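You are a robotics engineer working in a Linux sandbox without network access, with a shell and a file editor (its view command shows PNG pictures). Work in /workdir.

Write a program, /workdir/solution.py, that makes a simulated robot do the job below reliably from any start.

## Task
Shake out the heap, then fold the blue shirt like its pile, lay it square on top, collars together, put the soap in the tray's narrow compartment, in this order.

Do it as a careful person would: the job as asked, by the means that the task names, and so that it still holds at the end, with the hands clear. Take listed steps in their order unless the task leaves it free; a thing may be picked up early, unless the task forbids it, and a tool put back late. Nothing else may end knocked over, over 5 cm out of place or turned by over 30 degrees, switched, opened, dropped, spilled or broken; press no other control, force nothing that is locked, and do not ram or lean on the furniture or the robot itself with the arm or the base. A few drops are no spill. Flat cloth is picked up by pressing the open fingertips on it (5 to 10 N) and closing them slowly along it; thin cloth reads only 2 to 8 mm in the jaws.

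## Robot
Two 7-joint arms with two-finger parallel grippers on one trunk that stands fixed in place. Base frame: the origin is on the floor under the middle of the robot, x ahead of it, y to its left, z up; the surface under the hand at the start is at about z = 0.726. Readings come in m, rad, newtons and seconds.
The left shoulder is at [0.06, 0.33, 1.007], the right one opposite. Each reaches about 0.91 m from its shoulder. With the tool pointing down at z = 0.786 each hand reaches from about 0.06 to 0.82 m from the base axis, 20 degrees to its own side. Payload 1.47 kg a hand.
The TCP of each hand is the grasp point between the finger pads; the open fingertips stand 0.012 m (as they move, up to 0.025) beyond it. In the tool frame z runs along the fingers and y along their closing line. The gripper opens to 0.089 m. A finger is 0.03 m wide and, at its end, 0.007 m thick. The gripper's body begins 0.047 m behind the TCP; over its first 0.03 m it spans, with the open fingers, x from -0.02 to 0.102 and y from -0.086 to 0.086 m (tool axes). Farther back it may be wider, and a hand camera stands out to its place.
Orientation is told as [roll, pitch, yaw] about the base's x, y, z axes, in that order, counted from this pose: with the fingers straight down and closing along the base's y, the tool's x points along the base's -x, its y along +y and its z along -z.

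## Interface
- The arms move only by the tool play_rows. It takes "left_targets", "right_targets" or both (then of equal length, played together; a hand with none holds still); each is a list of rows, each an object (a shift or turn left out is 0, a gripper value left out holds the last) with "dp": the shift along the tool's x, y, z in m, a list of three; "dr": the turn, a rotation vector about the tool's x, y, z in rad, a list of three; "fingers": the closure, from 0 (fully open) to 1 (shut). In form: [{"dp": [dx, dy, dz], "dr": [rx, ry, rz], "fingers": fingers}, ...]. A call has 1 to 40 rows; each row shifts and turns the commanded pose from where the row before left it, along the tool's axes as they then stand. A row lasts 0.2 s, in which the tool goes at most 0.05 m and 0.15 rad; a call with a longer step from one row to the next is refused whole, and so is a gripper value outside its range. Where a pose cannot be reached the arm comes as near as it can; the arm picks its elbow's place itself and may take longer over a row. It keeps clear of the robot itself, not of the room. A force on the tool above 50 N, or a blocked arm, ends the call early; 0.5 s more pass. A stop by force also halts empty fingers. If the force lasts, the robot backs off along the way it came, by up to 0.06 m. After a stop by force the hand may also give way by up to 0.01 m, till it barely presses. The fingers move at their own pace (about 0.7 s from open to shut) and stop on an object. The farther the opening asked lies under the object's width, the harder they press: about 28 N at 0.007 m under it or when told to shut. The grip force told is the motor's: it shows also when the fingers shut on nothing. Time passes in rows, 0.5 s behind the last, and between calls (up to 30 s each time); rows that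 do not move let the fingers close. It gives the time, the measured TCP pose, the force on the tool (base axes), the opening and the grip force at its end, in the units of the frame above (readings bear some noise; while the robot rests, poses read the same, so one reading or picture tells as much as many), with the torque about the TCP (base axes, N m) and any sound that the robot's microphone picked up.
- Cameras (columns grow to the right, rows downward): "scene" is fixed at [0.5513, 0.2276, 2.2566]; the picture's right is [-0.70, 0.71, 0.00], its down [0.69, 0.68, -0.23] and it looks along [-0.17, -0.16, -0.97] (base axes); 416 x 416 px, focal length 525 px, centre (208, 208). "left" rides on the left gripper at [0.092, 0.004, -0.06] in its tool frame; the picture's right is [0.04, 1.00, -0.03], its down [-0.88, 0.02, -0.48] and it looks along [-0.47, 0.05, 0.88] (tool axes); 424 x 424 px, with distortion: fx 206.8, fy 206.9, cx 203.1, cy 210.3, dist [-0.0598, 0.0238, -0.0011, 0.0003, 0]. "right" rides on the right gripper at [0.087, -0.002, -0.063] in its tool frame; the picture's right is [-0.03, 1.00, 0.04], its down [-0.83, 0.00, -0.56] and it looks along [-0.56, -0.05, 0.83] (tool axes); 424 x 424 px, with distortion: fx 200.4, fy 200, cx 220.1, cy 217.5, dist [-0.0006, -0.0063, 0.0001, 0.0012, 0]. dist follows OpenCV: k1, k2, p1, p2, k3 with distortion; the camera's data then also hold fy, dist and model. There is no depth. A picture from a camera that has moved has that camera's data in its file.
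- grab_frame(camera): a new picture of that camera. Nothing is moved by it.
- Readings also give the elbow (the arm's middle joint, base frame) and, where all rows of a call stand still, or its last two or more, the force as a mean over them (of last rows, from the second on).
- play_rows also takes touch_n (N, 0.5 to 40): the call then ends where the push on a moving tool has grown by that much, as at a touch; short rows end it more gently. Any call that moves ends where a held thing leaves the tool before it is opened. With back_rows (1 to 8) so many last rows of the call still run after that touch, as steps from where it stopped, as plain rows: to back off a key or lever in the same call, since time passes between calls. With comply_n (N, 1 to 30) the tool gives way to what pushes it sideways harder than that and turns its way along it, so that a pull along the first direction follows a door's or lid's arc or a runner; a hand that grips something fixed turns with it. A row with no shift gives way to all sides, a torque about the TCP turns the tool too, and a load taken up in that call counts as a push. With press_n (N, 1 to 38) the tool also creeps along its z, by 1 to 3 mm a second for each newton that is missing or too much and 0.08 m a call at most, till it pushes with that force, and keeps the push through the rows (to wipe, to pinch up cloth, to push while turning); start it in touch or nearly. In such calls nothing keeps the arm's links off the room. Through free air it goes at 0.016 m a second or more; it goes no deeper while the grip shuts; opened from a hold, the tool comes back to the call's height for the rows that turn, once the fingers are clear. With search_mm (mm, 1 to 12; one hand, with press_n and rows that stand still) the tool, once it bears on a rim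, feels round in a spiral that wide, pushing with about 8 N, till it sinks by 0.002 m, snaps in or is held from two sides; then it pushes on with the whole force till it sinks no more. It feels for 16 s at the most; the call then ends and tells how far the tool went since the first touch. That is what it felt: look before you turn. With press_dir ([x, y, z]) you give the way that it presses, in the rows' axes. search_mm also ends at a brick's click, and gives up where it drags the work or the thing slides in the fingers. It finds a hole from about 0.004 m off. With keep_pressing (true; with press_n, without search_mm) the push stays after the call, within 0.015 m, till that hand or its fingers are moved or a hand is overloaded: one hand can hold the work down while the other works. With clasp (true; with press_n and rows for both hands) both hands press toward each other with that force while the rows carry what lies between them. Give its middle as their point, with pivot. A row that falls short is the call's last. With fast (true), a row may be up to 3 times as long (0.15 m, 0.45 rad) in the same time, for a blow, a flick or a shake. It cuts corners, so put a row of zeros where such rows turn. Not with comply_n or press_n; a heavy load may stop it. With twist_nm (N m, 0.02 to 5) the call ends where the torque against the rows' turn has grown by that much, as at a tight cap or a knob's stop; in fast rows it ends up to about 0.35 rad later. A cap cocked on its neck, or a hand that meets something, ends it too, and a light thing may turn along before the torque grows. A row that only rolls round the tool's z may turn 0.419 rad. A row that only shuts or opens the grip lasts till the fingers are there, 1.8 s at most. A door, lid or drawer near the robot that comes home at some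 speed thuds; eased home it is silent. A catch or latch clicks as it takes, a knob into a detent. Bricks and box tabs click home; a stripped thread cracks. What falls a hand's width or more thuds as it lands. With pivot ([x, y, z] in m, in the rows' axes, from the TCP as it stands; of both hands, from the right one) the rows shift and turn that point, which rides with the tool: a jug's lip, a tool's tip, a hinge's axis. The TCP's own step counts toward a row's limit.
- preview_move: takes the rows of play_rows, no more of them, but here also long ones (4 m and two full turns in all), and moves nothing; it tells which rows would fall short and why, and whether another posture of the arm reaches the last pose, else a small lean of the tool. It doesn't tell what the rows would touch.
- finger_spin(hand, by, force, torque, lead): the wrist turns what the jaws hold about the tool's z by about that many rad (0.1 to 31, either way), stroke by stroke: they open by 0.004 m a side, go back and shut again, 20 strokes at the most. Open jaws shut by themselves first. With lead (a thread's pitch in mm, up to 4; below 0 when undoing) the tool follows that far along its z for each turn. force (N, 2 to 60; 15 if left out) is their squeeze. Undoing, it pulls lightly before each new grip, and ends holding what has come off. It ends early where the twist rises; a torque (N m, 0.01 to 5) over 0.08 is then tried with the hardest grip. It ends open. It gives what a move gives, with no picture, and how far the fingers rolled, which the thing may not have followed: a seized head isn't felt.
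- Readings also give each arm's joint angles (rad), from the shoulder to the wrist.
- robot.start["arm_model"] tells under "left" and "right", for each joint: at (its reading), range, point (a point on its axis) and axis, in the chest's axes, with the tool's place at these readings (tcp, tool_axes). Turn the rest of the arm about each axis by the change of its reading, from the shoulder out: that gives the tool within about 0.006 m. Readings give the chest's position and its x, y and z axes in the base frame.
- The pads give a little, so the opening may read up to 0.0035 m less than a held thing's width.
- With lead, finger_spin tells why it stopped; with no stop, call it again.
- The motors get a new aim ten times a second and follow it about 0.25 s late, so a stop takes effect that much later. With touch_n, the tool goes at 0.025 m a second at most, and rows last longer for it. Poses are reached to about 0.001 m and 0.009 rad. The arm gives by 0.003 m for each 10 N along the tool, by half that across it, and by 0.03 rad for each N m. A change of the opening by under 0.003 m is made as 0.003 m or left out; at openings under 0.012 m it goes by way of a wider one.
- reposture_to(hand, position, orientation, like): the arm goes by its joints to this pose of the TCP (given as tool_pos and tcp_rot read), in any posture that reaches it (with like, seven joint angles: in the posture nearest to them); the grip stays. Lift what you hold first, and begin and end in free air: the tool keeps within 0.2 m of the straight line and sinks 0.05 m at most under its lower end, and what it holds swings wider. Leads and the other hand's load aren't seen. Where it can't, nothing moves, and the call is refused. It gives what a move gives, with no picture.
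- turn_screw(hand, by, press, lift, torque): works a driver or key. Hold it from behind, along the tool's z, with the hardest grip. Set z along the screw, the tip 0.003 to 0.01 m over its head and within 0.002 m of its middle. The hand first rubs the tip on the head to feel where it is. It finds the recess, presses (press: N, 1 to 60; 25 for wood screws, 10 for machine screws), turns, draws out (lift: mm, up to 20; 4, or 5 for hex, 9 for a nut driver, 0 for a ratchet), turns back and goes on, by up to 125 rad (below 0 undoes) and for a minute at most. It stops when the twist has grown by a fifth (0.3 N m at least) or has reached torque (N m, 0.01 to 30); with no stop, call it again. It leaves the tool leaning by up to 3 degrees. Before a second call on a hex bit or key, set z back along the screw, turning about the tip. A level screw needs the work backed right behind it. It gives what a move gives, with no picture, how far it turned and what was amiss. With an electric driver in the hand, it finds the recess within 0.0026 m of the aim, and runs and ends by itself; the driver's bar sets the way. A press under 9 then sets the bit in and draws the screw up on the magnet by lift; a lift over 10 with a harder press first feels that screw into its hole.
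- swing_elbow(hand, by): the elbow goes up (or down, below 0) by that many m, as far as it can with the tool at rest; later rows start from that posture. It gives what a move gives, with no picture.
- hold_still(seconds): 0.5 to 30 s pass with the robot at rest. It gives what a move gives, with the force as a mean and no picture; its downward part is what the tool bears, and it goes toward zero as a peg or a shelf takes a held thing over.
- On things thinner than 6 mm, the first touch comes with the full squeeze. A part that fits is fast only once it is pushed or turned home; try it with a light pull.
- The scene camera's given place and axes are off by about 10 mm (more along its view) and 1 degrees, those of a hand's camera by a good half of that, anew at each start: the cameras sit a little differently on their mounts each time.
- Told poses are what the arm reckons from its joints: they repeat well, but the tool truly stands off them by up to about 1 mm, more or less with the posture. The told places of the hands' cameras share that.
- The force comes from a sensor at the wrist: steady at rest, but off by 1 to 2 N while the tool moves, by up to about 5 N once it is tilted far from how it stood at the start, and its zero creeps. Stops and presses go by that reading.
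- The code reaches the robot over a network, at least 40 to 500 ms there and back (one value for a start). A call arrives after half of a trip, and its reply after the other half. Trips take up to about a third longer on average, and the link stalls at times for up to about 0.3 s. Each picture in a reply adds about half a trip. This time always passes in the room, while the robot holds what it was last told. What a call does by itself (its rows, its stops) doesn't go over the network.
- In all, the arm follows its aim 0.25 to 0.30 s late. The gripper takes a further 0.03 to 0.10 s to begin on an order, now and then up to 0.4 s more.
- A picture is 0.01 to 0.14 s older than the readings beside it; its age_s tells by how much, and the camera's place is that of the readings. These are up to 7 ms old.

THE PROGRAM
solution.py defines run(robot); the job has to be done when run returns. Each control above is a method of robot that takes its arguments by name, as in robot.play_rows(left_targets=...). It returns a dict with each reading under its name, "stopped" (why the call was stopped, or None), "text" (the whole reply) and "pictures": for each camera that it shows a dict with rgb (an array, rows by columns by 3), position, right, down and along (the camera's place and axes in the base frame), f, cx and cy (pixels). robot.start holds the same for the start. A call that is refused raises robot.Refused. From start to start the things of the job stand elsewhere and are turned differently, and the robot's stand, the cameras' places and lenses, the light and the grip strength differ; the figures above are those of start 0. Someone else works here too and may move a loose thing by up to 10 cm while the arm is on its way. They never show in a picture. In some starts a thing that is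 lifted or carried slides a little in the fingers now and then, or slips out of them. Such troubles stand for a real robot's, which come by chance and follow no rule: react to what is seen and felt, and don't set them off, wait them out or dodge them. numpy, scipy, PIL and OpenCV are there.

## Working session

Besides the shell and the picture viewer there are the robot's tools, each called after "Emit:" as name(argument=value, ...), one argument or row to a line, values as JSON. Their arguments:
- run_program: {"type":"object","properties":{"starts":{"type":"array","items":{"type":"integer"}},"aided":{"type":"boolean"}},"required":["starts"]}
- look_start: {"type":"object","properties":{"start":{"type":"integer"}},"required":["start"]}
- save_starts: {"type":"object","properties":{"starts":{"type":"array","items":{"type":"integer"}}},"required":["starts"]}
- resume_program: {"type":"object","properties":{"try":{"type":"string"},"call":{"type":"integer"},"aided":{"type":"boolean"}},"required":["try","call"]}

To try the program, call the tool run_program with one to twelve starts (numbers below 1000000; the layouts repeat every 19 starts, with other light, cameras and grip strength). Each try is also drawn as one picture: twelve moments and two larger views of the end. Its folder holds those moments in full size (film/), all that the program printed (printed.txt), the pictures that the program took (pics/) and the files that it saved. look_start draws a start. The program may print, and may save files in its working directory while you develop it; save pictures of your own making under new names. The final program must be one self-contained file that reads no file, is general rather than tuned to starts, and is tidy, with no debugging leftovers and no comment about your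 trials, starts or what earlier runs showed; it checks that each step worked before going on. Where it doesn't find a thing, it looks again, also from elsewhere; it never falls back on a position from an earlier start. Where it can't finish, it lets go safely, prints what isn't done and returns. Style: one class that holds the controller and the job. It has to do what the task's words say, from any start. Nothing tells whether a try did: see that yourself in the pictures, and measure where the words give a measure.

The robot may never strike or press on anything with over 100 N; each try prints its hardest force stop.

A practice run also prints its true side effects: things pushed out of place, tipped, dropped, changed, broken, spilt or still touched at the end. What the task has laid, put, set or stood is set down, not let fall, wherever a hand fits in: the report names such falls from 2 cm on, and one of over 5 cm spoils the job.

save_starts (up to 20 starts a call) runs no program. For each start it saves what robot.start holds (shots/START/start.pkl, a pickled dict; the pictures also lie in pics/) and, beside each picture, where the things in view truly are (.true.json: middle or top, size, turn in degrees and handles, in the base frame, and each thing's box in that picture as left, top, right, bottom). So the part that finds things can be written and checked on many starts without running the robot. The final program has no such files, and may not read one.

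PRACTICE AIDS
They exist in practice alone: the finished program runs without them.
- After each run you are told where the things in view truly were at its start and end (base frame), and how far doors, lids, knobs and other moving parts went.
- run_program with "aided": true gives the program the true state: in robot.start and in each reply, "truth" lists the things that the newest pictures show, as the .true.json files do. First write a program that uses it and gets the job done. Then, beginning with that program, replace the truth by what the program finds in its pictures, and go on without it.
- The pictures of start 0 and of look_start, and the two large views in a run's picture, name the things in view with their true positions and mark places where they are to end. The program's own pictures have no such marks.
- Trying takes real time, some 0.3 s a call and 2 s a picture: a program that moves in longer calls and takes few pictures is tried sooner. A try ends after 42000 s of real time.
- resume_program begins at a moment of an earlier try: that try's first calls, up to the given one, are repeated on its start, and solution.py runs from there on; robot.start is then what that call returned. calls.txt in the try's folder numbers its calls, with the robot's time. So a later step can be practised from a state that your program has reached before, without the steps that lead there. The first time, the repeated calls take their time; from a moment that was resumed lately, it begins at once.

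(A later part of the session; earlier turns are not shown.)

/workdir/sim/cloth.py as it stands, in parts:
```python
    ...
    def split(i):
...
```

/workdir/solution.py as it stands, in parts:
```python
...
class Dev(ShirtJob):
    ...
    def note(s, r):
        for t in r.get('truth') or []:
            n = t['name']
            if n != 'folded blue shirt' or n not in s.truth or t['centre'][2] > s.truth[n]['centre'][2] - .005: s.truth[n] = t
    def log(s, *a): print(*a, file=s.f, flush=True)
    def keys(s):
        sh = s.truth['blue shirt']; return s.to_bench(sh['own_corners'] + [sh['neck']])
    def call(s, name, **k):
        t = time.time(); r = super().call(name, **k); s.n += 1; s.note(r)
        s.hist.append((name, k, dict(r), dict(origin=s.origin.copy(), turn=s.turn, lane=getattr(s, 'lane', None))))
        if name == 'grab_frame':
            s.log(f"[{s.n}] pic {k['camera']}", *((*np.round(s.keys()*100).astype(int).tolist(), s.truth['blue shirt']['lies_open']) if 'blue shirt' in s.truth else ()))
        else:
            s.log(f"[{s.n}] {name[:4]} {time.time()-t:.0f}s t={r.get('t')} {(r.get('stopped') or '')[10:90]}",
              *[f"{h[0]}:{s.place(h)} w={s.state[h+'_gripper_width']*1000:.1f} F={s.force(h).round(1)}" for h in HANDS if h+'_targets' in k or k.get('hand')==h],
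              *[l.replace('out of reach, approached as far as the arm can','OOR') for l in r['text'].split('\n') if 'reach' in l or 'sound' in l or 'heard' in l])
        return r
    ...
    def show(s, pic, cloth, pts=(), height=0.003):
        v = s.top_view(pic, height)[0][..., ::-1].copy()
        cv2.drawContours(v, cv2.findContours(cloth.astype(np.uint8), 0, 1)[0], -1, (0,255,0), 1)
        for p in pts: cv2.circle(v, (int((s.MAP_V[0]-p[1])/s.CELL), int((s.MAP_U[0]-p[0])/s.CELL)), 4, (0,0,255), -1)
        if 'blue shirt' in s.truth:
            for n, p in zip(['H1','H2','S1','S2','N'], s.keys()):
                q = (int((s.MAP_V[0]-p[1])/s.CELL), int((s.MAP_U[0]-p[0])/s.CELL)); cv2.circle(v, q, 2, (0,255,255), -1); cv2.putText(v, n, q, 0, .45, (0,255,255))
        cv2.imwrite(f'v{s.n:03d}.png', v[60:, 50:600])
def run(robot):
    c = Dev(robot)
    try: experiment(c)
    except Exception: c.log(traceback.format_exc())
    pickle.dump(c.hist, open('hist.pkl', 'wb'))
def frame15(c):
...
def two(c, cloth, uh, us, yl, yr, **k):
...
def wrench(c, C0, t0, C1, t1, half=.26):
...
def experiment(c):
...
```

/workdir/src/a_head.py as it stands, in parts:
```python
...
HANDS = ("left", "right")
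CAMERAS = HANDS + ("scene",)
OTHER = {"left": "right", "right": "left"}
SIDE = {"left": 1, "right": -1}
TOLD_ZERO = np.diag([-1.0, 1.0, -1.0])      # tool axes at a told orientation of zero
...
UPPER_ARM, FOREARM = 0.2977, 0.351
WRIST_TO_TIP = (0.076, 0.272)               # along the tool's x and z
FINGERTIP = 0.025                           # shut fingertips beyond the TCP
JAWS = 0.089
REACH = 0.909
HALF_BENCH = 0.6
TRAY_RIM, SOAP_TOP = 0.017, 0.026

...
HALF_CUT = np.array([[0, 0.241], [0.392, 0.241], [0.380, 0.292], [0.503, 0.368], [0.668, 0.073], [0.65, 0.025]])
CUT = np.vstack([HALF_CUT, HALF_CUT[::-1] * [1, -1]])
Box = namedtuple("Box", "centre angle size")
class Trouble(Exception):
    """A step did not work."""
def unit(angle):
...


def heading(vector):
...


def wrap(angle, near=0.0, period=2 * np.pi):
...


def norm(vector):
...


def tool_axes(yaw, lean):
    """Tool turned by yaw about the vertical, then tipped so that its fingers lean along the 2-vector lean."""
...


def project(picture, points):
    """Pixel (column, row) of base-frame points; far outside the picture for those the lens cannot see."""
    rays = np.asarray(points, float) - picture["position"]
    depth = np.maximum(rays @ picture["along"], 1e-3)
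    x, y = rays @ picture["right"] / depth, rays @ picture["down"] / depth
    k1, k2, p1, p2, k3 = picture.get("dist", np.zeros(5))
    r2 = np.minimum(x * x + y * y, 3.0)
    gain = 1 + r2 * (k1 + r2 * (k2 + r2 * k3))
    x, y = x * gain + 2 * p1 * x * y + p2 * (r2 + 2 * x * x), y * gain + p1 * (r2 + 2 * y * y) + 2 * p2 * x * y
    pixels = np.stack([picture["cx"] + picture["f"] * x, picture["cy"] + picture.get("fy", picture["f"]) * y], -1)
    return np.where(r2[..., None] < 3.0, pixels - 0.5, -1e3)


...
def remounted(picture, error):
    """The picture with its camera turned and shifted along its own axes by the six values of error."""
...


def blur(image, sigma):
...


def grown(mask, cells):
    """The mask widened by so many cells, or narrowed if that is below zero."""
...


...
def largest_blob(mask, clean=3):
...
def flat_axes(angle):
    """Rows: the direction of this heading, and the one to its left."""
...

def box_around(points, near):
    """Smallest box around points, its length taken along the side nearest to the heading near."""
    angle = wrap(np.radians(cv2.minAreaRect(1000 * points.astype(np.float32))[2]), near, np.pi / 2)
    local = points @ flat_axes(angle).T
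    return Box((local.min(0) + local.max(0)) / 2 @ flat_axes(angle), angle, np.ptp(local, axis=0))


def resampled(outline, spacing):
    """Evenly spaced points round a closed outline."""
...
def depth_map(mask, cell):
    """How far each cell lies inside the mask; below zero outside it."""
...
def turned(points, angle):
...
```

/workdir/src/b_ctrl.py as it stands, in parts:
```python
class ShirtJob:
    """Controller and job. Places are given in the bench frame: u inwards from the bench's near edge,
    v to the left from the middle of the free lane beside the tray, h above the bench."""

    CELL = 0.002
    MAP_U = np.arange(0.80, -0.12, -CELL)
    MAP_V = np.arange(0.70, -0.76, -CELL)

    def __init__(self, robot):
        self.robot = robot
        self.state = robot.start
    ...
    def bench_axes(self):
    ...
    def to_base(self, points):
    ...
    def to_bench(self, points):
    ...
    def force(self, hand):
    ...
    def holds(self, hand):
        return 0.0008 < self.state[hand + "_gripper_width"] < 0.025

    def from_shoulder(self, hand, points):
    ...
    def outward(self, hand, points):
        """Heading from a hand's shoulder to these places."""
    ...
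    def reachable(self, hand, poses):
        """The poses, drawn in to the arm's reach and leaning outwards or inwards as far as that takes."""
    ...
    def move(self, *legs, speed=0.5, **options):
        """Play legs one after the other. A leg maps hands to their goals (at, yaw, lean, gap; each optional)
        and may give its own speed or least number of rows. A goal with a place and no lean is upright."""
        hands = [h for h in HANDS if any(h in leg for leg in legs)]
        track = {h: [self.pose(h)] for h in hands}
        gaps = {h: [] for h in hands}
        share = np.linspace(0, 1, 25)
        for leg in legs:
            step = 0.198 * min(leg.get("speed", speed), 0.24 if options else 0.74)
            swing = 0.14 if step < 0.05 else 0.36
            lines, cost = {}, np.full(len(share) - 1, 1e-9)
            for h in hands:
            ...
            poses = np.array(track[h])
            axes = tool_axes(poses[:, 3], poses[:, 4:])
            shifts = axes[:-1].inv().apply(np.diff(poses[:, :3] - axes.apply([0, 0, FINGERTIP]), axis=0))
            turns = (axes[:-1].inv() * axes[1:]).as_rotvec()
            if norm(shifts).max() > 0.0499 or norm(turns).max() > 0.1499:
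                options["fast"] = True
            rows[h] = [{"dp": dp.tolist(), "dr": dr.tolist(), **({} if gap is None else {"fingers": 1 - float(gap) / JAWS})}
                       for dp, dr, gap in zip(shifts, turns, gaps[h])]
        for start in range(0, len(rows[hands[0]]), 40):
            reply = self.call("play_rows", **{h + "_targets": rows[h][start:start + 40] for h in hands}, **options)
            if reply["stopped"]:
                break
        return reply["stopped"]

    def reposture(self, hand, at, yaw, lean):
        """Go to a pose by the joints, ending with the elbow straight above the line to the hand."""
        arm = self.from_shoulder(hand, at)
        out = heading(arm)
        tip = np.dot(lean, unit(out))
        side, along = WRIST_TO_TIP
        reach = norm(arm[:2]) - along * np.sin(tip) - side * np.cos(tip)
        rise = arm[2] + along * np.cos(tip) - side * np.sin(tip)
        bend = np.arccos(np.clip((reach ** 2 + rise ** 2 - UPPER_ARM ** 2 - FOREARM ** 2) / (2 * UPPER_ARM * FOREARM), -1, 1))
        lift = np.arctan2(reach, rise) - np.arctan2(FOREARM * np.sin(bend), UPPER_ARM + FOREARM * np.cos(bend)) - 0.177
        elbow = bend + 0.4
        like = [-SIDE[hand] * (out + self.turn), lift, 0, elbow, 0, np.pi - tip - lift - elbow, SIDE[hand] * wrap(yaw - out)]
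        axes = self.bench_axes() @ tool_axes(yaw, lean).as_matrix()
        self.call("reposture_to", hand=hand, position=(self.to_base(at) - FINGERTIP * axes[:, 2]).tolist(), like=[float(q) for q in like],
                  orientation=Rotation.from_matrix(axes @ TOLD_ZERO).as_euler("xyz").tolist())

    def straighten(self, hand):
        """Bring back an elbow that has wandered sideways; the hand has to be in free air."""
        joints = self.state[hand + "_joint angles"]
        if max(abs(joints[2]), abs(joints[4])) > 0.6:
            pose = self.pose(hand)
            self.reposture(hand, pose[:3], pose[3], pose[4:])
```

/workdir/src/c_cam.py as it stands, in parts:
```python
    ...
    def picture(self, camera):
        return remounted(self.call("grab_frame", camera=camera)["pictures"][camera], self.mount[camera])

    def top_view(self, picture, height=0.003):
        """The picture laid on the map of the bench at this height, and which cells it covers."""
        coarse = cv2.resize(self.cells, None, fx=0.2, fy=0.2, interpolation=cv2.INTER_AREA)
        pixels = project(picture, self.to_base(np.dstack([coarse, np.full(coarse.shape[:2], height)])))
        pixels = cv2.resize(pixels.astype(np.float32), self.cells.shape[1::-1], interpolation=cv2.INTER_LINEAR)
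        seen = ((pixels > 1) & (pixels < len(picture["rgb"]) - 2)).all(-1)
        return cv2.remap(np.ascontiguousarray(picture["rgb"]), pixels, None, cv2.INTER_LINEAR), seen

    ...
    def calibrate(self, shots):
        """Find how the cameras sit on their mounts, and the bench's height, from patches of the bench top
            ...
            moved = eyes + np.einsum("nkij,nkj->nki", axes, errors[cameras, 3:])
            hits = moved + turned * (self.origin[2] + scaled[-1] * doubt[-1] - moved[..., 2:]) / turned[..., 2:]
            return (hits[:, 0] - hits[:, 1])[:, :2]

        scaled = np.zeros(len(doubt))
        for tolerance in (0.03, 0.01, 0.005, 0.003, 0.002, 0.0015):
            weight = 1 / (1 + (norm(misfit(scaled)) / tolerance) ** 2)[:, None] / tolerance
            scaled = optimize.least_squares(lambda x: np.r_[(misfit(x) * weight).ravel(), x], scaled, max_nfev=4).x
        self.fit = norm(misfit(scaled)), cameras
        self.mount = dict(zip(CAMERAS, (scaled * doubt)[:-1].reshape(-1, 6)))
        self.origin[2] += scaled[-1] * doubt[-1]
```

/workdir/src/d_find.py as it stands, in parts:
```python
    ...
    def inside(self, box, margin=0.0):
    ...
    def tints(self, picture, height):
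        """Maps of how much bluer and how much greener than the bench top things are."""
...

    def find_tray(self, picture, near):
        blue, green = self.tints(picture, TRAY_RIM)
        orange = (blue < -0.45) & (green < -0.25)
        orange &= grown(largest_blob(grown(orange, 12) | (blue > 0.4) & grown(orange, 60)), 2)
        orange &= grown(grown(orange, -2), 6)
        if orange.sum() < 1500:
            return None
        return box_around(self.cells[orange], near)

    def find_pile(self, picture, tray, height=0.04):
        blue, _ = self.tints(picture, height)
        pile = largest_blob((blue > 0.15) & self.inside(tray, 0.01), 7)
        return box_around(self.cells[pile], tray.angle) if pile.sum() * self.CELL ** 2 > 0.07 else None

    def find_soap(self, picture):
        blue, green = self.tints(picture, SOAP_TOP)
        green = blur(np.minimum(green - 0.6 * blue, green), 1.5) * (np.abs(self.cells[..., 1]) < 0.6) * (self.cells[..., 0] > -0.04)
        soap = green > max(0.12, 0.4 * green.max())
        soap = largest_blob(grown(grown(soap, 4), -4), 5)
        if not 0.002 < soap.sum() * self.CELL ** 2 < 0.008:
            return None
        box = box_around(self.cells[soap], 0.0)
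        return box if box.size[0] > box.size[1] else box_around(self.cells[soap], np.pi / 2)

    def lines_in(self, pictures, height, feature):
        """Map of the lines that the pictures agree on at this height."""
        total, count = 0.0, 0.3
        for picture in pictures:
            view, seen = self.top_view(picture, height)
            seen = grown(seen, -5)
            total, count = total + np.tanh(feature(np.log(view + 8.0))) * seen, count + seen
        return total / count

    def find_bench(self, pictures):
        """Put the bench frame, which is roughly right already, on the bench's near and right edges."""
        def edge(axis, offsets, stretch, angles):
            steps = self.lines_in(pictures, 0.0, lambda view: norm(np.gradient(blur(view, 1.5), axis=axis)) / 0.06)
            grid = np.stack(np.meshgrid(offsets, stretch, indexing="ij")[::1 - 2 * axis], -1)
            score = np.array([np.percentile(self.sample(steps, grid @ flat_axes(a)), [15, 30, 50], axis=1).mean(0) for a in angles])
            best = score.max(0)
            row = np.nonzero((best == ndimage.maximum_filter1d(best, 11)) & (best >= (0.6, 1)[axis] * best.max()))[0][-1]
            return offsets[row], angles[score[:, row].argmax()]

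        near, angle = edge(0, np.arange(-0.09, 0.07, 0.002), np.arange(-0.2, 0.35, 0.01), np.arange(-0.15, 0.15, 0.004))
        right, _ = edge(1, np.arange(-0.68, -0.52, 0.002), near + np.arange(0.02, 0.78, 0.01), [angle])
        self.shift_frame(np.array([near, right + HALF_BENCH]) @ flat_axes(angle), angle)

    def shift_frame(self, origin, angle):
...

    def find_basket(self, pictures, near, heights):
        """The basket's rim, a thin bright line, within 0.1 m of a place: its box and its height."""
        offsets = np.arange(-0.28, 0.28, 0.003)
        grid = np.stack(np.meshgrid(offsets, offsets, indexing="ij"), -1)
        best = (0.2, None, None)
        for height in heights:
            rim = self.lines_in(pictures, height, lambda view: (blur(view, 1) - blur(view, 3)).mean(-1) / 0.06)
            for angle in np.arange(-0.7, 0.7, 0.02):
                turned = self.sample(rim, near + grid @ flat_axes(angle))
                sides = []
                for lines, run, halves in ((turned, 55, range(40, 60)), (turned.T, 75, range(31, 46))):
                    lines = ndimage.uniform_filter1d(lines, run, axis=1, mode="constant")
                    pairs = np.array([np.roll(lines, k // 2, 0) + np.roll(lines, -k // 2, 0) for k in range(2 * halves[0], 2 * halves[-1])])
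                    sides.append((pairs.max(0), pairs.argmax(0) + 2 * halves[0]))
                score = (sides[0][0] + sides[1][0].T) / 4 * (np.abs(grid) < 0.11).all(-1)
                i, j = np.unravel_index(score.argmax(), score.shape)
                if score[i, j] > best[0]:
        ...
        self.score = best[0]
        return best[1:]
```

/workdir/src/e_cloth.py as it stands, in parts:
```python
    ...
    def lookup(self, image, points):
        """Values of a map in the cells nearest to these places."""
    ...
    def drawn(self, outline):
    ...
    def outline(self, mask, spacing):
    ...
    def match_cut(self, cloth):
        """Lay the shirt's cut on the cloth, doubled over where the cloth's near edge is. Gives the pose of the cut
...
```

```bash
cd /workdir; python3 - <<'E'
s=open('src/b_ctrl.py').read()
s=s.replace('''u inwards from the bench's near edge,
    v to the left from the middle of the free lane beside the tray, h above the bench."""''','''u inwards from the bench's near edge,
    v to the left of its middle, h above its top."""''')
s=s.replace('''        for start in range(0, len(rows[hands[0]]), 40):
            reply = self.call("play_rows", **{h + "_targets": rows[h][start:start + 40] for h in hands}, **options)
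            if reply["stopped"]:
                break
        return reply["stopped"]
''','''        for start in range(0, len(rows[hands[0]]), 40):
            reply = self.call("play_rows", **{h + "_targets": rows[h][start:start + 40] for h in hands}, **options)
            if reply["stopped"] or any(norm(self.place(h) - track[h][:start + 41][-1][:3]) > 0.035 for h in hands):
                return False
        return True

    def go(self, *legs, **options):
        if not self.move(*legs, **options):
            raise Trouble(self.state["stopped"] or "a hand fell short of its goal")

    def shifted(self, hand, by, **more):
        """A goal that keeps the hand's lean."""
        return dict(at=self.place(hand) + by, lean=self.pose(hand)[4:], **more)
''').replace("A goal with a place and no lean is upright.\"\"\"","A goal with a place and no lean is upright.\n        Tells whether the hands got there.\"\"\"")
a=s.index('    def reposture('); b=s.index('    def straighten')
s=s[:a]+'''    def arm_line(self, hand, pose):
        """Shoulder, elbow, wrist and fingertips at a pose, with the elbow straight above the line to the wrist."""
        shoulder = self.to_bench(self.shoulder[hand])
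        wrist = pose[:3] - tool_axes(pose[3], pose[4:]).apply([WRIST_TO_TIP[0], 0, WRIST_TO_TIP[1]])
        arm = wrist - shoulder
        slope = np.arcsin(arm[2] / norm(arm)) + np.arccos(np.clip((arm @ arm + UPPER_ARM ** 2 - FOREARM ** 2) / (2 * UPPER_ARM * norm(arm)), -1, 1))
        return np.array([shoulder, shoulder + UPPER_ARM * np.r_[np.cos(slope) * unit(heading(arm)), np.sin(slope)], wrist, pose[:3]])

    def reposture(self, hand, pose):
        """Go to a pose by the joints, ending with the elbow straight above the line to the wrist."""
        shoulder, elbow, wrist, _ = self.arm_line(hand, pose)
        out = heading(wrist - shoulder)
        lift = np.arctan2((elbow - shoulder)[:2] @ unit(out), (elbow - shoulder)[2]) - 0.177
        bend = np.arccos(np.clip((elbow - shoulder) @ (wrist - elbow) / UPPER_ARM / norm(wrist - elbow), -1, 1)) + 0.4
        like = [-SIDE[hand] * (out + self.turn), lift, 0, bend, 0, np.pi - pose[4:] @ unit(out) - lift - bend, SIDE[hand] * wrap(pose[3] - out)]
        axes = self.bench_axes() @ tool_axes(pose[3], pose[4:]).as_matrix()
        self.call("reposture_to", hand=hand, position=(self.to_base(pose[:3]) - FINGERTIP * axes[:, 2]).tolist(), like=[float(q) for q in like],
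                  orientation=Rotation.from_matrix(axes @ TOLD_ZERO).as_euler("xyz").tolist())

    def straighten(self, hand):
        """Bring back an elbow that has wandered sideways; the hand has to be in free air."""
        joints = self.state[hand + "_joint angles"]
        if max(abs(joints[2]), abs(joints[4])) > 0.7:
            self.reposture(hand, self.pose(hand))

    def farthest(self, hand, v, height, spare=0.015):
        """The greatest u that a hand reaches at this v and height."""
        shoulder = self.to_bench(self.shoulder[hand])
        return shoulder[0] + np.sqrt(max((REACH - spare) ** 2 - (v - shoulder[1]) ** 2 - (height - shoulder[2]) ** 2, 0))

    def level_grip(self, hand, at, yaw, **more):
        """A goal near this yaw with both fingertips equally high, leaning only as far as the reach demands."""
        out = self.outward(hand, at)
        lean = self.reachable(hand, [[*at, 0, 0, 0]])[0, 4:] @ unit(out)
        if abs(lean) > 0.03:
            play = np.interp(abs(lean), [0.3, 0.8], [0.7, 0.2])
            yaw = np.clip(wrap(yaw, out, np.pi), out - play, out + play)
            lean /= np.cos(yaw - out)
        return dict(at=np.add(at, [0, 0, 0.015 * abs(np.sin(lean))]), yaw=yaw, lean=lean * unit(yaw), **more)

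'''
open('src/b_ctrl.py','w').write(s)

s=open('src/d_find.py').read()
s=s.replace("def find_bench(self, pictures):","def find_bench(self, pictures, tray):")
s=s.replace("np.arange(-0.68, -0.52, 0.002)","side - np.arange(0.006, 0.09, 0.002)").replace("        right, _ = edge","        side = (corners(tray) @ flat_axes(angle)[1]).min()\n        right, _ = edge")
s=s.replace("np.arange(-0.09, 0.07, 0.002)","np.arange(-0.08, 0.06, 0.002)")
open('src/d_find.py','w').write(s)
s=open('src/c_cam.py').read()
s=s.replace('''    def top_view(''','''    def view_pose(self, hand, eye, target, yaw=None):
        """The pose that has a hand's camera at eye, with the target in the middle of what the fingers leave free."""
        yaw = self.outward(hand, target) if yaw is None else yaw
        lean = (np.arctan2(np.subtract(target, eye[:2]) @ unit(yaw), eye[2]) + 0.33) * unit(yaw)
        return self.reachable(hand, [[*(eye - tool_axes(yaw, lean).apply(TIP_TO_CAMERA)), yaw, *lean]])[0]

    def pose_above(self, hand, target, height):
        arm = self.from_shoulder(hand, target)
        back = norm(arm) - np.clip(norm(arm) - 0.2 * height, 0.38, 0.72)
        return self.view_pose(hand, np.r_[target - back * unit(heading(arm)), height], target)

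    def rest_pose(self, hand):
        """At rest the left hand watches the free part of the bench and the right one the tray."""
        if hand == "left":
            return self.view_pose(hand, np.array([0.12, 0.17, 0.68]), [0.29, 0.17], 0.0)
        return self.pose_above(hand, self.tray.centre, 0.66)

    def rest(self, *hands):
        hands = hands or HANDS
        if not self.move({h: {**as_goal(self.rest_pose(h)), "gap": JAWS} for h in hands}, speed=0.7):
            for h in hands:
                self.reposture(h, self.rest_pose(h))
        for h in hands:
            self.straighten(h)

    def look_at(self, hand, target, height):
        self.move({hand: {**as_goal(self.pose_above(hand, target, height)), "gap": JAWS}})
        return self.picture(hand)

    def top_view(''')
s=s.replace("        self.fit = norm(misfit(scaled)), cameras\n","")
open('src/c_cam.py','w').write(s)
s=open('src/a_head.py').read()
s=s.replace("FINGERTIP = ","TIP_TO_CAMERA = (0.09, 0.0, -0.085)\nFINGERTIP = ").replace('''def project(''','''def as_goal(pose):
    return dict(at=pose[:3], yaw=pose[3], lean=pose[4:])


def project(''').replace('''def box_around''','''def corners(box):
    return box.centre + np.array([[1, 1], [1, -1], [-1, -1], [-1, 1]]) * box.size / 2 @ flat_axes(box.angle)


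def box_around''')
open('src/a_head.py','w').write(s)
E
cat > src/f_rigid.py <<'E'
    # ---------------------------------------------------------------- the survey

    def survey(self):
        shots = [(camera, self.robot.start["pictures"][camera]) for camera in CAMERAS]
        for target in ([0.32, -0.45], [0.25, -0.6], [0.25, -0.3]):
            self.reposture("right", self.pose_above("right", np.array(target), 0.66))
            self.shift_frame([0, -0.15], 0)
            self.tray = self.find_tray(self.picture("right"), 0.0)
            if self.tray:
                break
            self.shift_frame([0, 0.15], 0)
        else:
            raise Trouble("the tray is not found")
        self.shift_frame(self.tray.centre - [0.045 + self.tray.size[0] / 2, -0.4] @ flat_axes(self.tray.angle), self.tray.angle)
        self.tray = self.tray._replace(centre=np.array([0.29, -0.4]))
        views = {"left": [self.rest_pose("left"), self.view_pose("left", [0.27, 0.1, 0.48], [0.3, 0.05], -0.9),
                          self.view_pose("left", [0.28, 0.33, 0.5], [0.36, 0.36], 0.3), self.pose_above("left", np.array([0.36, 0.44]), 0.62)],
                 "right": [self.view_pose("right", [0.28, -0.45, 0.46], [0.3, -0.48], -0.9), self.view_pose("right", [0.24, -0.18, 0.5], [0.33, -0.1], 0.6),
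                           self.pose_above("right", np.array([0.4, -0.3]), 0.55), self.rest_pose("right")]}
        for step in range(4):
            if step == 0 or not self.move({h: as_goal(views[h][step]) for h in HANDS}):
                for h in HANDS[::-1]:
                    self.reposture(h, views[h][step])
            shots += [(h, self.picture(h)) for h in HANDS]
        shots.append(("scene", self.picture("scene")))
        self.calibrate(shots)
        left, right = ([remounted(picture, self.mount[h]) for camera, picture in shots[3:] if camera == h] for h in HANDS)
        self.find_bench(left + right, self.find_tray(right[-1], 0.0) or self.tray)
        self.locate_tray()
        self.tray_home = self.tray
        self.basket, self.basket_rim = self.find_basket(left, np.array([0.39, 0.45]), np.arange(0.07, 0.105, 0.008))
        if not self.basket:
            raise Trouble("the basket is not found")
        self.basket_home = self.basket
        self.rest()

    def locate_tray(self):
        """Look for the tray and its pile where the tray should be, then round about."""
        for offset in ([0, 0], [0.06, 0.08], [0.06, -0.08], [-0.06, 0]):
            picture = self.look_at("right", self.tray.centre + offset, 0.66)
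            tray = self.find_tray(picture, self.tray.angle)
            if tray and tray.size[0] < tray.size[1]:
                tray = Box(tray.centre, wrap(tray.angle + np.pi / 2, self.tray.angle, np.pi), tray.size[::-1])
            pile = tray and 1.4 < tray.size[0] / tray.size[1] < 1.7 and self.find_pile(picture, tray)
            if pile:
                self.tray, self.pile = tray, pile
                return
        raise Trouble("the tray with the pile is not found")

    # ---------------------------------------------------------------- basket, tray and soap

    def move_basket(self, corner, angle):
        """Slide the basket by its right wall till its near right corner is at this place."""
        def grip(corner, angle, lift=0.0, **more):
            at = [*(corner + 0.075 * unit(angle)), self.basket_rim - 0.028 + lift]
            return {"left": dict(at=at, yaw=angle, lean=0.6 * unit(angle), **more)}

        start = corners(self.basket)[2], self.basket.angle
        self.go(grip(*start, 0.08, gap=0.05))
        self.straighten("left")
        self.go(grip(*start, 0.035), speed=0.2)
        self.go(grip(*start), touch_n=8)
        self.move({"left": dict(gap=0)})
        if not self.holds("left"):
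            raise Trouble("the basket's wall is not in the jaws")
        self.move(grip(corner, angle, 0.002), speed=0.15)
        pose = self.pose("left")
        self.basket = Box(pose[:2] + (self.basket.size / 2 - [0.075, 0]) @ flat_axes(pose[3]), pose[3], self.basket.size)
        self.move({"left": dict(gap=0.04)})
        self.go({"left": self.shifted("left", [-0.03, 0, 0.1])})

    def put_basket(self, corner, angle):
        for _ in range(4):
            pictures = [self.look_at("left", self.basket.centre - [0, side], 0.55) for side in (0.14, 0.03)]
            self.basket = self.find_basket(pictures, self.basket.centre, [self.basket_rim])[0] or self.basket
            if norm(corners(self.basket)[2] - corner) < 0.02 and abs(self.basket.angle - angle) < 0.1:
                return
            try:
                self.move_basket(corner, angle)
            except Trouble:
                self.let_go()
        raise Trouble("the basket does not go to its place")

    def basket_aside(self, far):
        """Put the basket along the bench's left edge: out of the shirt's way, or where the hand can reach into it."""
        v = HALF_BENCH - 0.02 - self.basket_home.size[1]
        self.put_basket(np.array([min(self.farthest("left", v, 0.055, 0.005) - 0.075, 0.55) if far else 0.28, v]), 0.0)

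    def turn_tray(self, centre, angle):
        """Straddle the rim at the narrow compartment with the open jaws, and turn the tray as with a wrench."""
        tray, way = self.tray, np.sign(angle - self.tray.angle)

        def straddle(share, height, slant, **more):
            heading_now = tray.angle + share * (angle - tray.angle)
            middle = tray.centre + share * (centre - tray.centre)
            if 0 < share < 1:
                middle[0] = max(middle[0], np.abs(unit(heading_now)) @ tray.size / 2 - 0.005)
            at = middle - (tray.size[0] / 2 - 0.003) * unit(heading_now)
            return {"right": dict(at=[*at, height], yaw=heading_now - way * slant, gap=JAWS), **more}

        self.go(straddle(0, 0.14, 0.9))
        self.straighten("right")
        self.go(straddle(0, 0.02, 0.9), speed=0.2)
        self.go(straddle(0, -0.005, 0.9), touch_n=8)
        self.move(*[straddle(share, -0.005, 0.33) for share in np.linspace(0, 1, 15)], speed=0.15)
        done = (self.pose("right")[3] + way * 0.33 - tray.angle) / (angle - tray.angle)
        self.tray = Box(tray.centre + done * (centre - tray.centre), tray.angle + done * (angle - tray.angle), tray.size)
        self.move({"right": dict(yaw=self.tray.angle - way * 0.7)}, speed=0.15)
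        self.go({"right": self.shifted("right", [0, 0, 0.15])})

    def put_tray(self, centre, angle):
        for _ in range(4):
            self.locate_tray()
            if abs(self.tray.angle - angle) < 0.12 and norm(self.tray.centre - centre) < 0.03:
                return
            try:
                if abs(self.tray.angle - angle) < 0.3:
                    self.turn_tray((centre + self.tray.centre) / 2, angle - np.copysign(0.5, angle))
                self.turn_tray(centre, angle)
            except Trouble:
                self.let_go()
        raise Trouble("the tray does not go to its place")

    def locate_soap(self, hand):
        """Find the soap from close above; if it is not where it was, search the bench from higher up."""
        for target, height in [(self.soap_place, 0.3), (self.soap_place, 0.55), ([0.2, 0.35], 0.6), ([0.25, 0], 0.6), ([0.2, -0.2], 0.6)]:
            soap = self.find_soap(self.look_at(hand, np.array(target), height))
            if soap and (height > 0.3 or norm(soap.centre - target) > 0.05):
                soap = self.find_soap(self.look_at(hand, soap.centre, 0.3))
            if soap:
                self.soap_place = soap.centre
                return soap
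        raise Trouble("the soap is not found")

    def carry_soap(self, hand, target, yaw):
        """Take the soap across its width, set it down at the target, and see that it lies there."""
        soap = self.locate_soap(hand)
        grip = lambda height: {hand: self.level_grip(hand, [*soap.centre, height], wrap(soap.angle, -0.7, np.pi), gap=0.075)}
        self.go(grip(0.14), {**grip(0.035), "speed": 0.2})
        self.go(grip(0.01), touch_n=6)
        self.move({hand: dict(gap=0.03)})
        if not 0.034 < self.state[hand + "_gripper_width"] < 0.06:
            raise Trouble("the soap is not in the jaws")
        over = lambda height: {hand: self.level_grip(hand, [*target, height], yaw)}
        self.go({hand: self.shifted(hand, [0, 0, 0.11])}, over(0.12), over(0.025), speed=0.24)
        self.move(over(0.006), touch_n=3)
        self.soap_place = np.array(target)
        self.move({hand: dict(gap=self.state[hand + "_gripper_width"] + 0.012)})
        self.move({hand: self.shifted(hand, [0, 0, 0.14])}, speed=0.2)
        if norm(self.locate_soap(hand).centre - target) > 0.02:
            raise Trouble("the soap does not lie where it was set")

    def feel_bench(self, place):
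        """Take the bench's height from a touch on a bare place."""
        touch = lambda height: {"left": self.level_grip("left", [*place, height], 0.0, gap=0.012)}
        self.go(touch(0.1), {**touch(0.012), "speed": 0.2})
        if not self.move(touch(-0.012), touch_n=4, speed=0.01):
            self.origin[2] += np.clip(self.place("left")[2] - touch(0)["left"]["at"][2], -0.008, 0.008)
        self.move(touch(0.15))

    def clear_bench(self):
        """Make room for the shirt: the soap waits in the basket, and the basket at the back."""
        self.soap_place = np.array([0.12, 0.42])
        self.basket_aside(far=False)
        self.persist(lambda: self.carry_soap("left", self.basket.centre - [0.04, 0], 0.0))
        self.basket_aside(far=True)
        self.feel_bench([0.2, 0.42])

E
cat >> src/e_cloth.py <<'E'
    def find_cloth(self, picture, height=0.005):
        """Map of the loose shirt in a picture."""
        blue, _ = self.tints(picture, height)
        pile = corners(self.pile)
        eye = self.to_bench(picture["position"])
        pile = np.vstack([pile, eye[:2] + (pile - eye[:2]) * eye[2] / (eye[2] - PILE_TOP)]).astype(np.float32)
        free = ~grown(self.drawn(cv2.convexHull(pile)[:, 0]), 5) & (self.cells[..., 0] > -0.02) & (np.abs(self.cells[..., 1]) < HALF_BENCH + 0.01)
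        return largest_blob((blue > max(0.25, 0.5 * np.percentile(blue[free], 98))) & free, 5)

    def hold_near(self, cloth, point, inset=0.02):
        """The place nearest to a point that lies far enough inside the cloth for a pinch."""
        places = self.cells[(depth_map(cloth, self.CELL) > inset) & self.bare_bench()]
        if not len(places):
            raise Trouble("no part of the shirt lies where it can be pinched")
        return places[norm(places - np.asarray(point)[..., None, :]).argmin(-1)]

    def bare_bench(self):
        """Where the fingers can press on the bench itself."""
        return (self.cells[..., 0] > 0.012) & (self.cells[..., 1] < WALL_SIDE + 0.015) & ~self.inside(self.tray, 0.03) & ~self.inside(self.basket, 0.04)

    def can_pinch(self, grips):
        """Whether the hands reach these places together."""
        lines = []
        for hand, place in grips.items():
            if not 0.2 < norm(self.from_shoulder(hand, place)) < 0.85:
                return False
            goal = self.level_grip(hand, [*place, 0], self.outward(hand, place))
            line = self.arm_line(hand, np.r_[goal["at"], goal["yaw"], goal["lean"]])
            camera = goal["at"] + tool_axes(goal["yaw"], goal["lean"]).apply(TIP_TO_CAMERA)
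            lines.append(np.vstack([np.linspace(line[:-1], line[1:], 8).reshape(-1, 3), camera, goal["at"] + [0, 0, 0.1]]))
        return len(lines) < 2 or norm(lines[0][:, None] - lines[1]).min() > 0.15

    def best_grips(self, cloth, pose, crease):
        """The two single-layer places on the cloth's rim that come nearest to a corner of the hem and the shoulder
        of the same side: the grips, their distance in the cut, and how far they are from those two."""
        rim = resampled(CUT, 0.012)
        laid = turned(rim, pose[2]) + pose[:2]
        twin = turned(laid * [-1, 1] + [2 * crease, 0] - pose[:2], -pose[2])
        laid[:, 0] = crease + np.abs(laid[:, 0] - crease)
        single = (self.lookup(depth_map(self.drawn(CUT), self.CELL), twin) < -0.012) | (laid[:, 0] < crease + 0.05)
        places = self.hold_near(cloth, laid)
        doubt = 2 * np.abs(self.lookup(depth_map(cloth, self.CELL), laid)) + ~single
        cost = np.min([(1.5 * norm(rim - HALF_CUT[0] * side) + doubt)[:, None] + norm(rim - SHOULDER * side) + doubt
                       for side in np.array([[1, 1], [1, -1]])], 0)
        for hem, shoulder in np.transpose(np.unravel_index(np.argsort(cost, axis=None)[:(cost < 0.4).sum()], cost.shape)):
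            pair = sorted(places[[hem, shoulder]], key=lambda place: -place[1])
            for grips in (dict(zip(HANDS, pair)), dict(zip(HANDS, pair[::-1]))):
                if self.can_pinch(grips):
                    return grips, norm(rim[hem] - rim[shoulder]) - 0.04, cost[hem, shoulder]
        return None, None, None

    def loose_end(self, cloth, hand):
        """Where to pinch a corner that sticks out of tangled cloth."""
        rim = self.outline(cloth, 0.01)
        places = self.hold_near(cloth, rim)
        bluntness = self.lookup(blur(cloth, 18), rim) - 0.2 * rim[:, 0] + 0.03 * self.chance.normal(size=len(rim))
        for place in places[np.argsort(bluntness)]:
            if self.can_pinch({hand: place}):
                return place
        return None

E
cat > src/g_shirt.py <<'E'
    # ---------------------------------------------------------------- handling cloth

    def pinch(self, grips, yaw=None, gap=0.045, floor=0.0):
        """Press the open fingertips on the cloth at each hand's place, shut them and lift a little."""
        at = lambda height: {h: self.level_grip(h, [*place, floor + height], self.outward(h, place) if yaw is None else yaw, gap=gap)
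                             for h, place in grips.items()}
        self.go(at(0.14), {**at(0.02), "speed": 0.35}, {**at(0.0), "speed": 0.1}, speed=0.7)
        for _ in range(8):
            push = {h: self.force(h)[2] for h in grips}
            if all(3 < force < 14 for force in push.values()):
                break
            self.move({h: self.shifted(h, [0, 0, -0.004 if force < 1.2 else 0.0002 * force - 0.003]) for h, force in push.items()})
        shut = lambda lift, gap, rows: {**{h: self.shifted(h, [0, 0, lift], gap=gap) for h in grips}, "rows": rows}
        self.carry(shut(-0.001, gap / 2, 1), shut(0.0, 0, 4), shut(0.03, 0, 1), hands=grips)

    def carry(self, *legs, hands=HANDS, **options):
        self.go(*legs, **options)
        if not all(self.holds(h) for h in hands):
            raise Trouble("the shirt is not in the jaws")

    def bar(self, middle, height, span, angle=np.pi / 2, yaw=0.0, lean=0.0, **more):
        """A leg that has the hands this far apart, the left one towards the heading angle from their middle."""
        return {**{h: dict(at=[*(middle + SIDE[h] * span / 2 * unit(angle)), height], yaw=yaw, lean=[lean, 0]) for h in HANDS}, **more}

    def tension(self):
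        line = self.place("left") - self.place("right")
        return (self.force("right") - self.force("left")) @ line / norm(line) / 2

    def release(self, *hands):
        hands = hands or HANDS
        self.move({**{h: dict(gap=0.045) for h in hands}, "rows": 2}, {**{h: self.shifted(h, [0, 0, 0.14]) for h in hands}, "speed": 0.3})
        self.rest(*hands)

    def let_go(self):
        """Set down whatever the hands hold on the free part of the bench, and bring them to rest."""
        laden = [h for h in HANDS if self.state[h + "_finger_force"] > 5 and self.state[h + "_gripper_width"] > 0.0008 and self.place(h)[2] > 0.08]
        if laden:
            over = lambda height: {h: dict(at=[0.22, 0.08 + SIDE[h] * 0.12, height], yaw=0.0) for h in laden}
            self.move(over(max(self.place(h)[2] for h in laden)), over(0.05), speed=0.3)
            self.move(over(0.006), touch_n=4)
        self.move({h: dict(gap=min(self.state[h + "_gripper_width"] + 0.03, JAWS)) for h in HANDS})
        self.move({h: self.shifted(h, [0, 0, max(0.2 - self.place(h)[2], 0)]) for h in HANDS}, speed=0.3)
        self.rest()

    def shake(self, hands):
        """Legs that shake what the hands hold."""
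        strokes = [[0.04, 0, -0.11], [0, 0, 0], [-0.04, 0, -0.11], [0, 0, 0]]
        self.carry(*[{h: self.shifted(h, stroke) for h in hands} for stroke in strokes], hands=hands, speed=0.7)

    def trail(self, hand):
        """Hoist the shirt in one hand, shake it, trail its lowest end on the bench, and pinch that with the other hand."""
        other, side = OTHER[hand], SIDE[hand]
        top = np.array([0.24, 0.11 - 0.11 * side, 0.82])
        end = top + [0, 0.46 * side, -0.46]
        self.carry({hand: self.shifted(hand, [0, 0, 0.2])}, {hand: dict(at=top, yaw=self.outward(hand, top))}, hands=[hand])
        self.shake([hand])
        self.carry({hand: dict(at=end, yaw=self.outward(hand, end))}, hands=[hand], speed=0.35)
        cloth = self.find_cloth(self.look_at(other, top[:2], 0.55)) & (side * (self.cells[..., 1] - top[1]) < 0.28)
        if not cloth.any():
            raise Trouble("the shirt's end is not found")
        points = self.cells[cloth]
        self.pinch({other: self.hold_near(cloth, points[norm(points - end[:2]).argmax()])}, floor=0.003)

    def lane_middle(self, span):
        """Where the middle between the hands goes so that the shirt lands between tray and wall."""
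        return min(corners(self.tray)[:, 1].max() + span / 2 + 0.11, WALL_SIDE - span / 2)

    def hang(self, span, step, height):
        """Lift the shirt in both hands, draw them apart till it is taut, and shake it. Gives their distance."""
        held = lambda span: self.bar([0.25, self.lane_middle(span)], height, span)
        self.carry({h: self.shifted(h, 0.03 * (self.place(OTHER[h]) - self.place(h)) + [0, 0, 0.17]) for h in HANDS}, held(span))
        slack = min(self.tension(), 1.0)
        while self.tension() < slack + 0.9 and span < 0.78:
            span += step
            self.carry(held(span))
        if self.tension() > slack + 2.5:
            span -= min((self.tension() - slack - 1.2) / 130, step)
            self.carry(held(span))
        self.shake(HANDS)
        return span

    def lay_towards(self, span, drop):
        """Lay the hanging shirt out from the back of the bench to its near edge."""
        v = self.lane_middle(span)
        far = min(0.03 + drop, *(self.farthest(h, v + SIDE[h] * span / 2, drop + 0.03) for h in HANDS))
        path = [(far, drop + 0.03, 0.3), (far, drop - 0.03, 0.15), (0.23, 0.2, 0.35), (0.03, 0.022, 0.25)]
        self.carry(*[self.bar([u, v], height, span, speed=speed) for u, height, speed in path])
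        self.release()

    def spread_shirt(self):
        """Shake the shirt out and lay it down, again and again, till it lies flat across the bench, front up."""
        for _ in range(14):
            try:
                cloth = self.find_cloth(self.picture("left"))
                pose, crease, misfit = self.match_cut(cloth)
                self.seen(cloth, pose, crease, misfit)
                if misfit < 0.45 and abs(np.cos(pose[2])) < 0.2 and pose[0] > crease + 0.19:
                    return cloth, pose
                grips, span, cost = self.best_grips(cloth, pose, crease) if misfit < 0.55 else (None, None, None)
                if grips:
                    self.pinch(grips, floor=0.001)
                    self.lay_towards(self.hang(span - 0.02, 0.03, 0.67), 0.58)
                else:
                    self.pinch({"left": self.loose_end(cloth, "left")}, floor=0.006)
                    self.trail("left")
                    self.lay_towards(self.hang(0.48, 0.06, 0.65), 0.52)
            except Trouble as trouble:
                print(trouble)
                self.let_go()
        raise Trouble("the shirt does not come to lie flat")

E
cat > src/h_job.py <<'E'
    # ---------------------------------------------------------------- the job

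    def persist(self, step, tries=3):
        for left in range(tries)[::-1]:
            try:
                return step()
            except Trouble:
                self.let_go()
                if not left:
                    raise

E
python3 - <<'E'
s=open('/workdir/src/a_head.py').read()
s=s.replace("TRAY_RIM, SOAP_TOP = 0.017, 0.026","WALL_SIDE = 0.495                           # the left hand keeps to the right of this v\nTRAY_RIM, SOAP_TOP, PILE_TOP = 0.017, 0.026, 0.043").replace("\nBox = ","SHOULDER = np.array([0.58, 0.23])\n\nBox = ")
open('/workdir/src/a_head.py','w').write(s)
E
cat > src/z_dev.py <<'E'

import time, pickle, traceback, sys
np.set_printoptions(precision=3, suppress=True, linewidth=200)
def px(p): return np.round((np.array([.8,.7])-np.asarray(p)[...,:2])[...,::-1]/.002).astype(np.int32)
class Dev(ShirtJob):
    def __init__(s, robot):
        s.n = 0; s.truth = {}; s.hist = []; s.f = open('log.txt', 'w'); s.note(robot.start); s.last = None
        super().__init__(robot)
    def note(s, r):
        for t in r.get('truth') or []:
            n = t['name']
            if n != 'folded blue shirt' or n not in s.truth or t['centre'][2] > s.truth[n]['centre'][2] - .005: s.truth[n] = t
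    def log(s, *a): print(*a, file=s.f, flush=True)
    def keys(s):
        sh = s.truth['blue shirt']; return s.to_bench(sh['own_corners'] + [sh['neck']])
    def memory(s):
        return {k: ('box', *v) if isinstance(v, Box) else v.copy() if hasattr(v, 'copy') else v for k, v in s.__dict__.items() if k not in ('robot','state','cells','f','hist','truth','last','chance','n')}
    def call(s, name, **k):
        who = [f.name for f in traceback.extract_stack() if f.name not in ('call','move','go','carry','<lambda>','<listcomp>','picture','persist')][-2:]
        t = time.time()
        try: r = super().call(name, **k)
        except Exception as e: s.log('REFUSED', who, str(e)[:200]); raise
        s.n += 1; s.note(r); s.hist.append((name, k, dict(r), s.memory()))
        if name == 'grab_frame':
            s.log(f"[{s.n}] pic {k['camera']} {who[0]}/{who[1]}", *((*np.round(s.keys()*100).astype(int).tolist(), s.truth['blue shirt']['lies_open']) if 'blue shirt' in s.truth else ()))
        else:
            s.log(f"[{s.n}] {who[0]}/{who[1]} {time.time()-t:.0f}s t={r.get('t')} {(r.get('stopped') or '')[10:90]}",
              *[f"{h[0]}:{s.place(h)} w={s.state[h+'_gripper_width']*1000:.1f} F={s.force(h).round(1)}" for h in HANDS if h+'_targets' in k or k.get('hand')==h],
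              *[l.replace('out of reach, approached as far as the arm can','OOR') for l in r['text'].split('\n') if 'reach' in l or 'sound' in l or 'heard' in l or 'meet' in l])
        return r
    def picture(s, camera):
        s.last = super().picture(camera); return s.last
    def let_go(s):
        s.log('LET GO', sys.exc_info()[1]); super().let_go()
    def show(s, cloth=None, lines=(), pts=(), height=0.005, text=''):
        v = s.top_view(s.last, height)[0][..., ::-1].copy()
        if cloth is not None: cv2.drawContours(v, cv2.findContours(cloth.astype(np.uint8), 0, 1)[0], -1, (0,255,0), 1)
        for l in lines: cv2.polylines(v, [px(l)], True, (0,255,255), 1)
        for p in pts: cv2.circle(v, px(p).tolist(), 4, (0,0,255), -1)
        if 'blue shirt' in s.truth:
            for n, p in zip(['H1','H2','S1','S2','N'], s.keys()): cv2.circle(v, px(p).tolist(), 2, (0,255,255), -1); cv2.putText(v, n, px(p).tolist(), 0, .45, (0,255,255))
        cv2.putText(v, text, (200, 75), 0, .6, (0,255,255)); cv2.imwrite(f'v{s.n:03d}.png', v[50:440, 30:660])
    def seen(s, cloth, pose, crease, misfit):
        o = turned(resampled(CUT, .01), pose[2])+pose[:2]; o[:, 0] = crease+abs(o[:, 0]-crease); s.log('FIT', pose, '%.3f %.2f' % (crease, misfit)); s.show(cloth, [o], text='%.2f' % misfit)
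for _n in ('find_tray', 'find_pile', 'find_soap', 'find_basket', 'best_grips'):
    def _w(s, *a, _n=_n, **k):
        r = getattr(super(Dev, s), _n)(*a, **k); s.log('  ', _n, str(r).replace('array', '').replace('np.float64', '')); return r
    setattr(Dev, _n, _w)
def run(robot):
    c = Dev(robot)
    try: experiment(c)
    except Exception: c.log(traceback.format_exc())
    pickle.dump(c.hist, open('hist.pkl', 'wb'))
E
cat > src/mk.sh <<'E'
#!/bin/bash
cd /workdir/src; cat [a-x]_*.py z_dev.py "$@" > ../solution.py; python3 -m py_compile ../solution.py
E
chmod +x src/mk.sh
```

```text
(no output)
```

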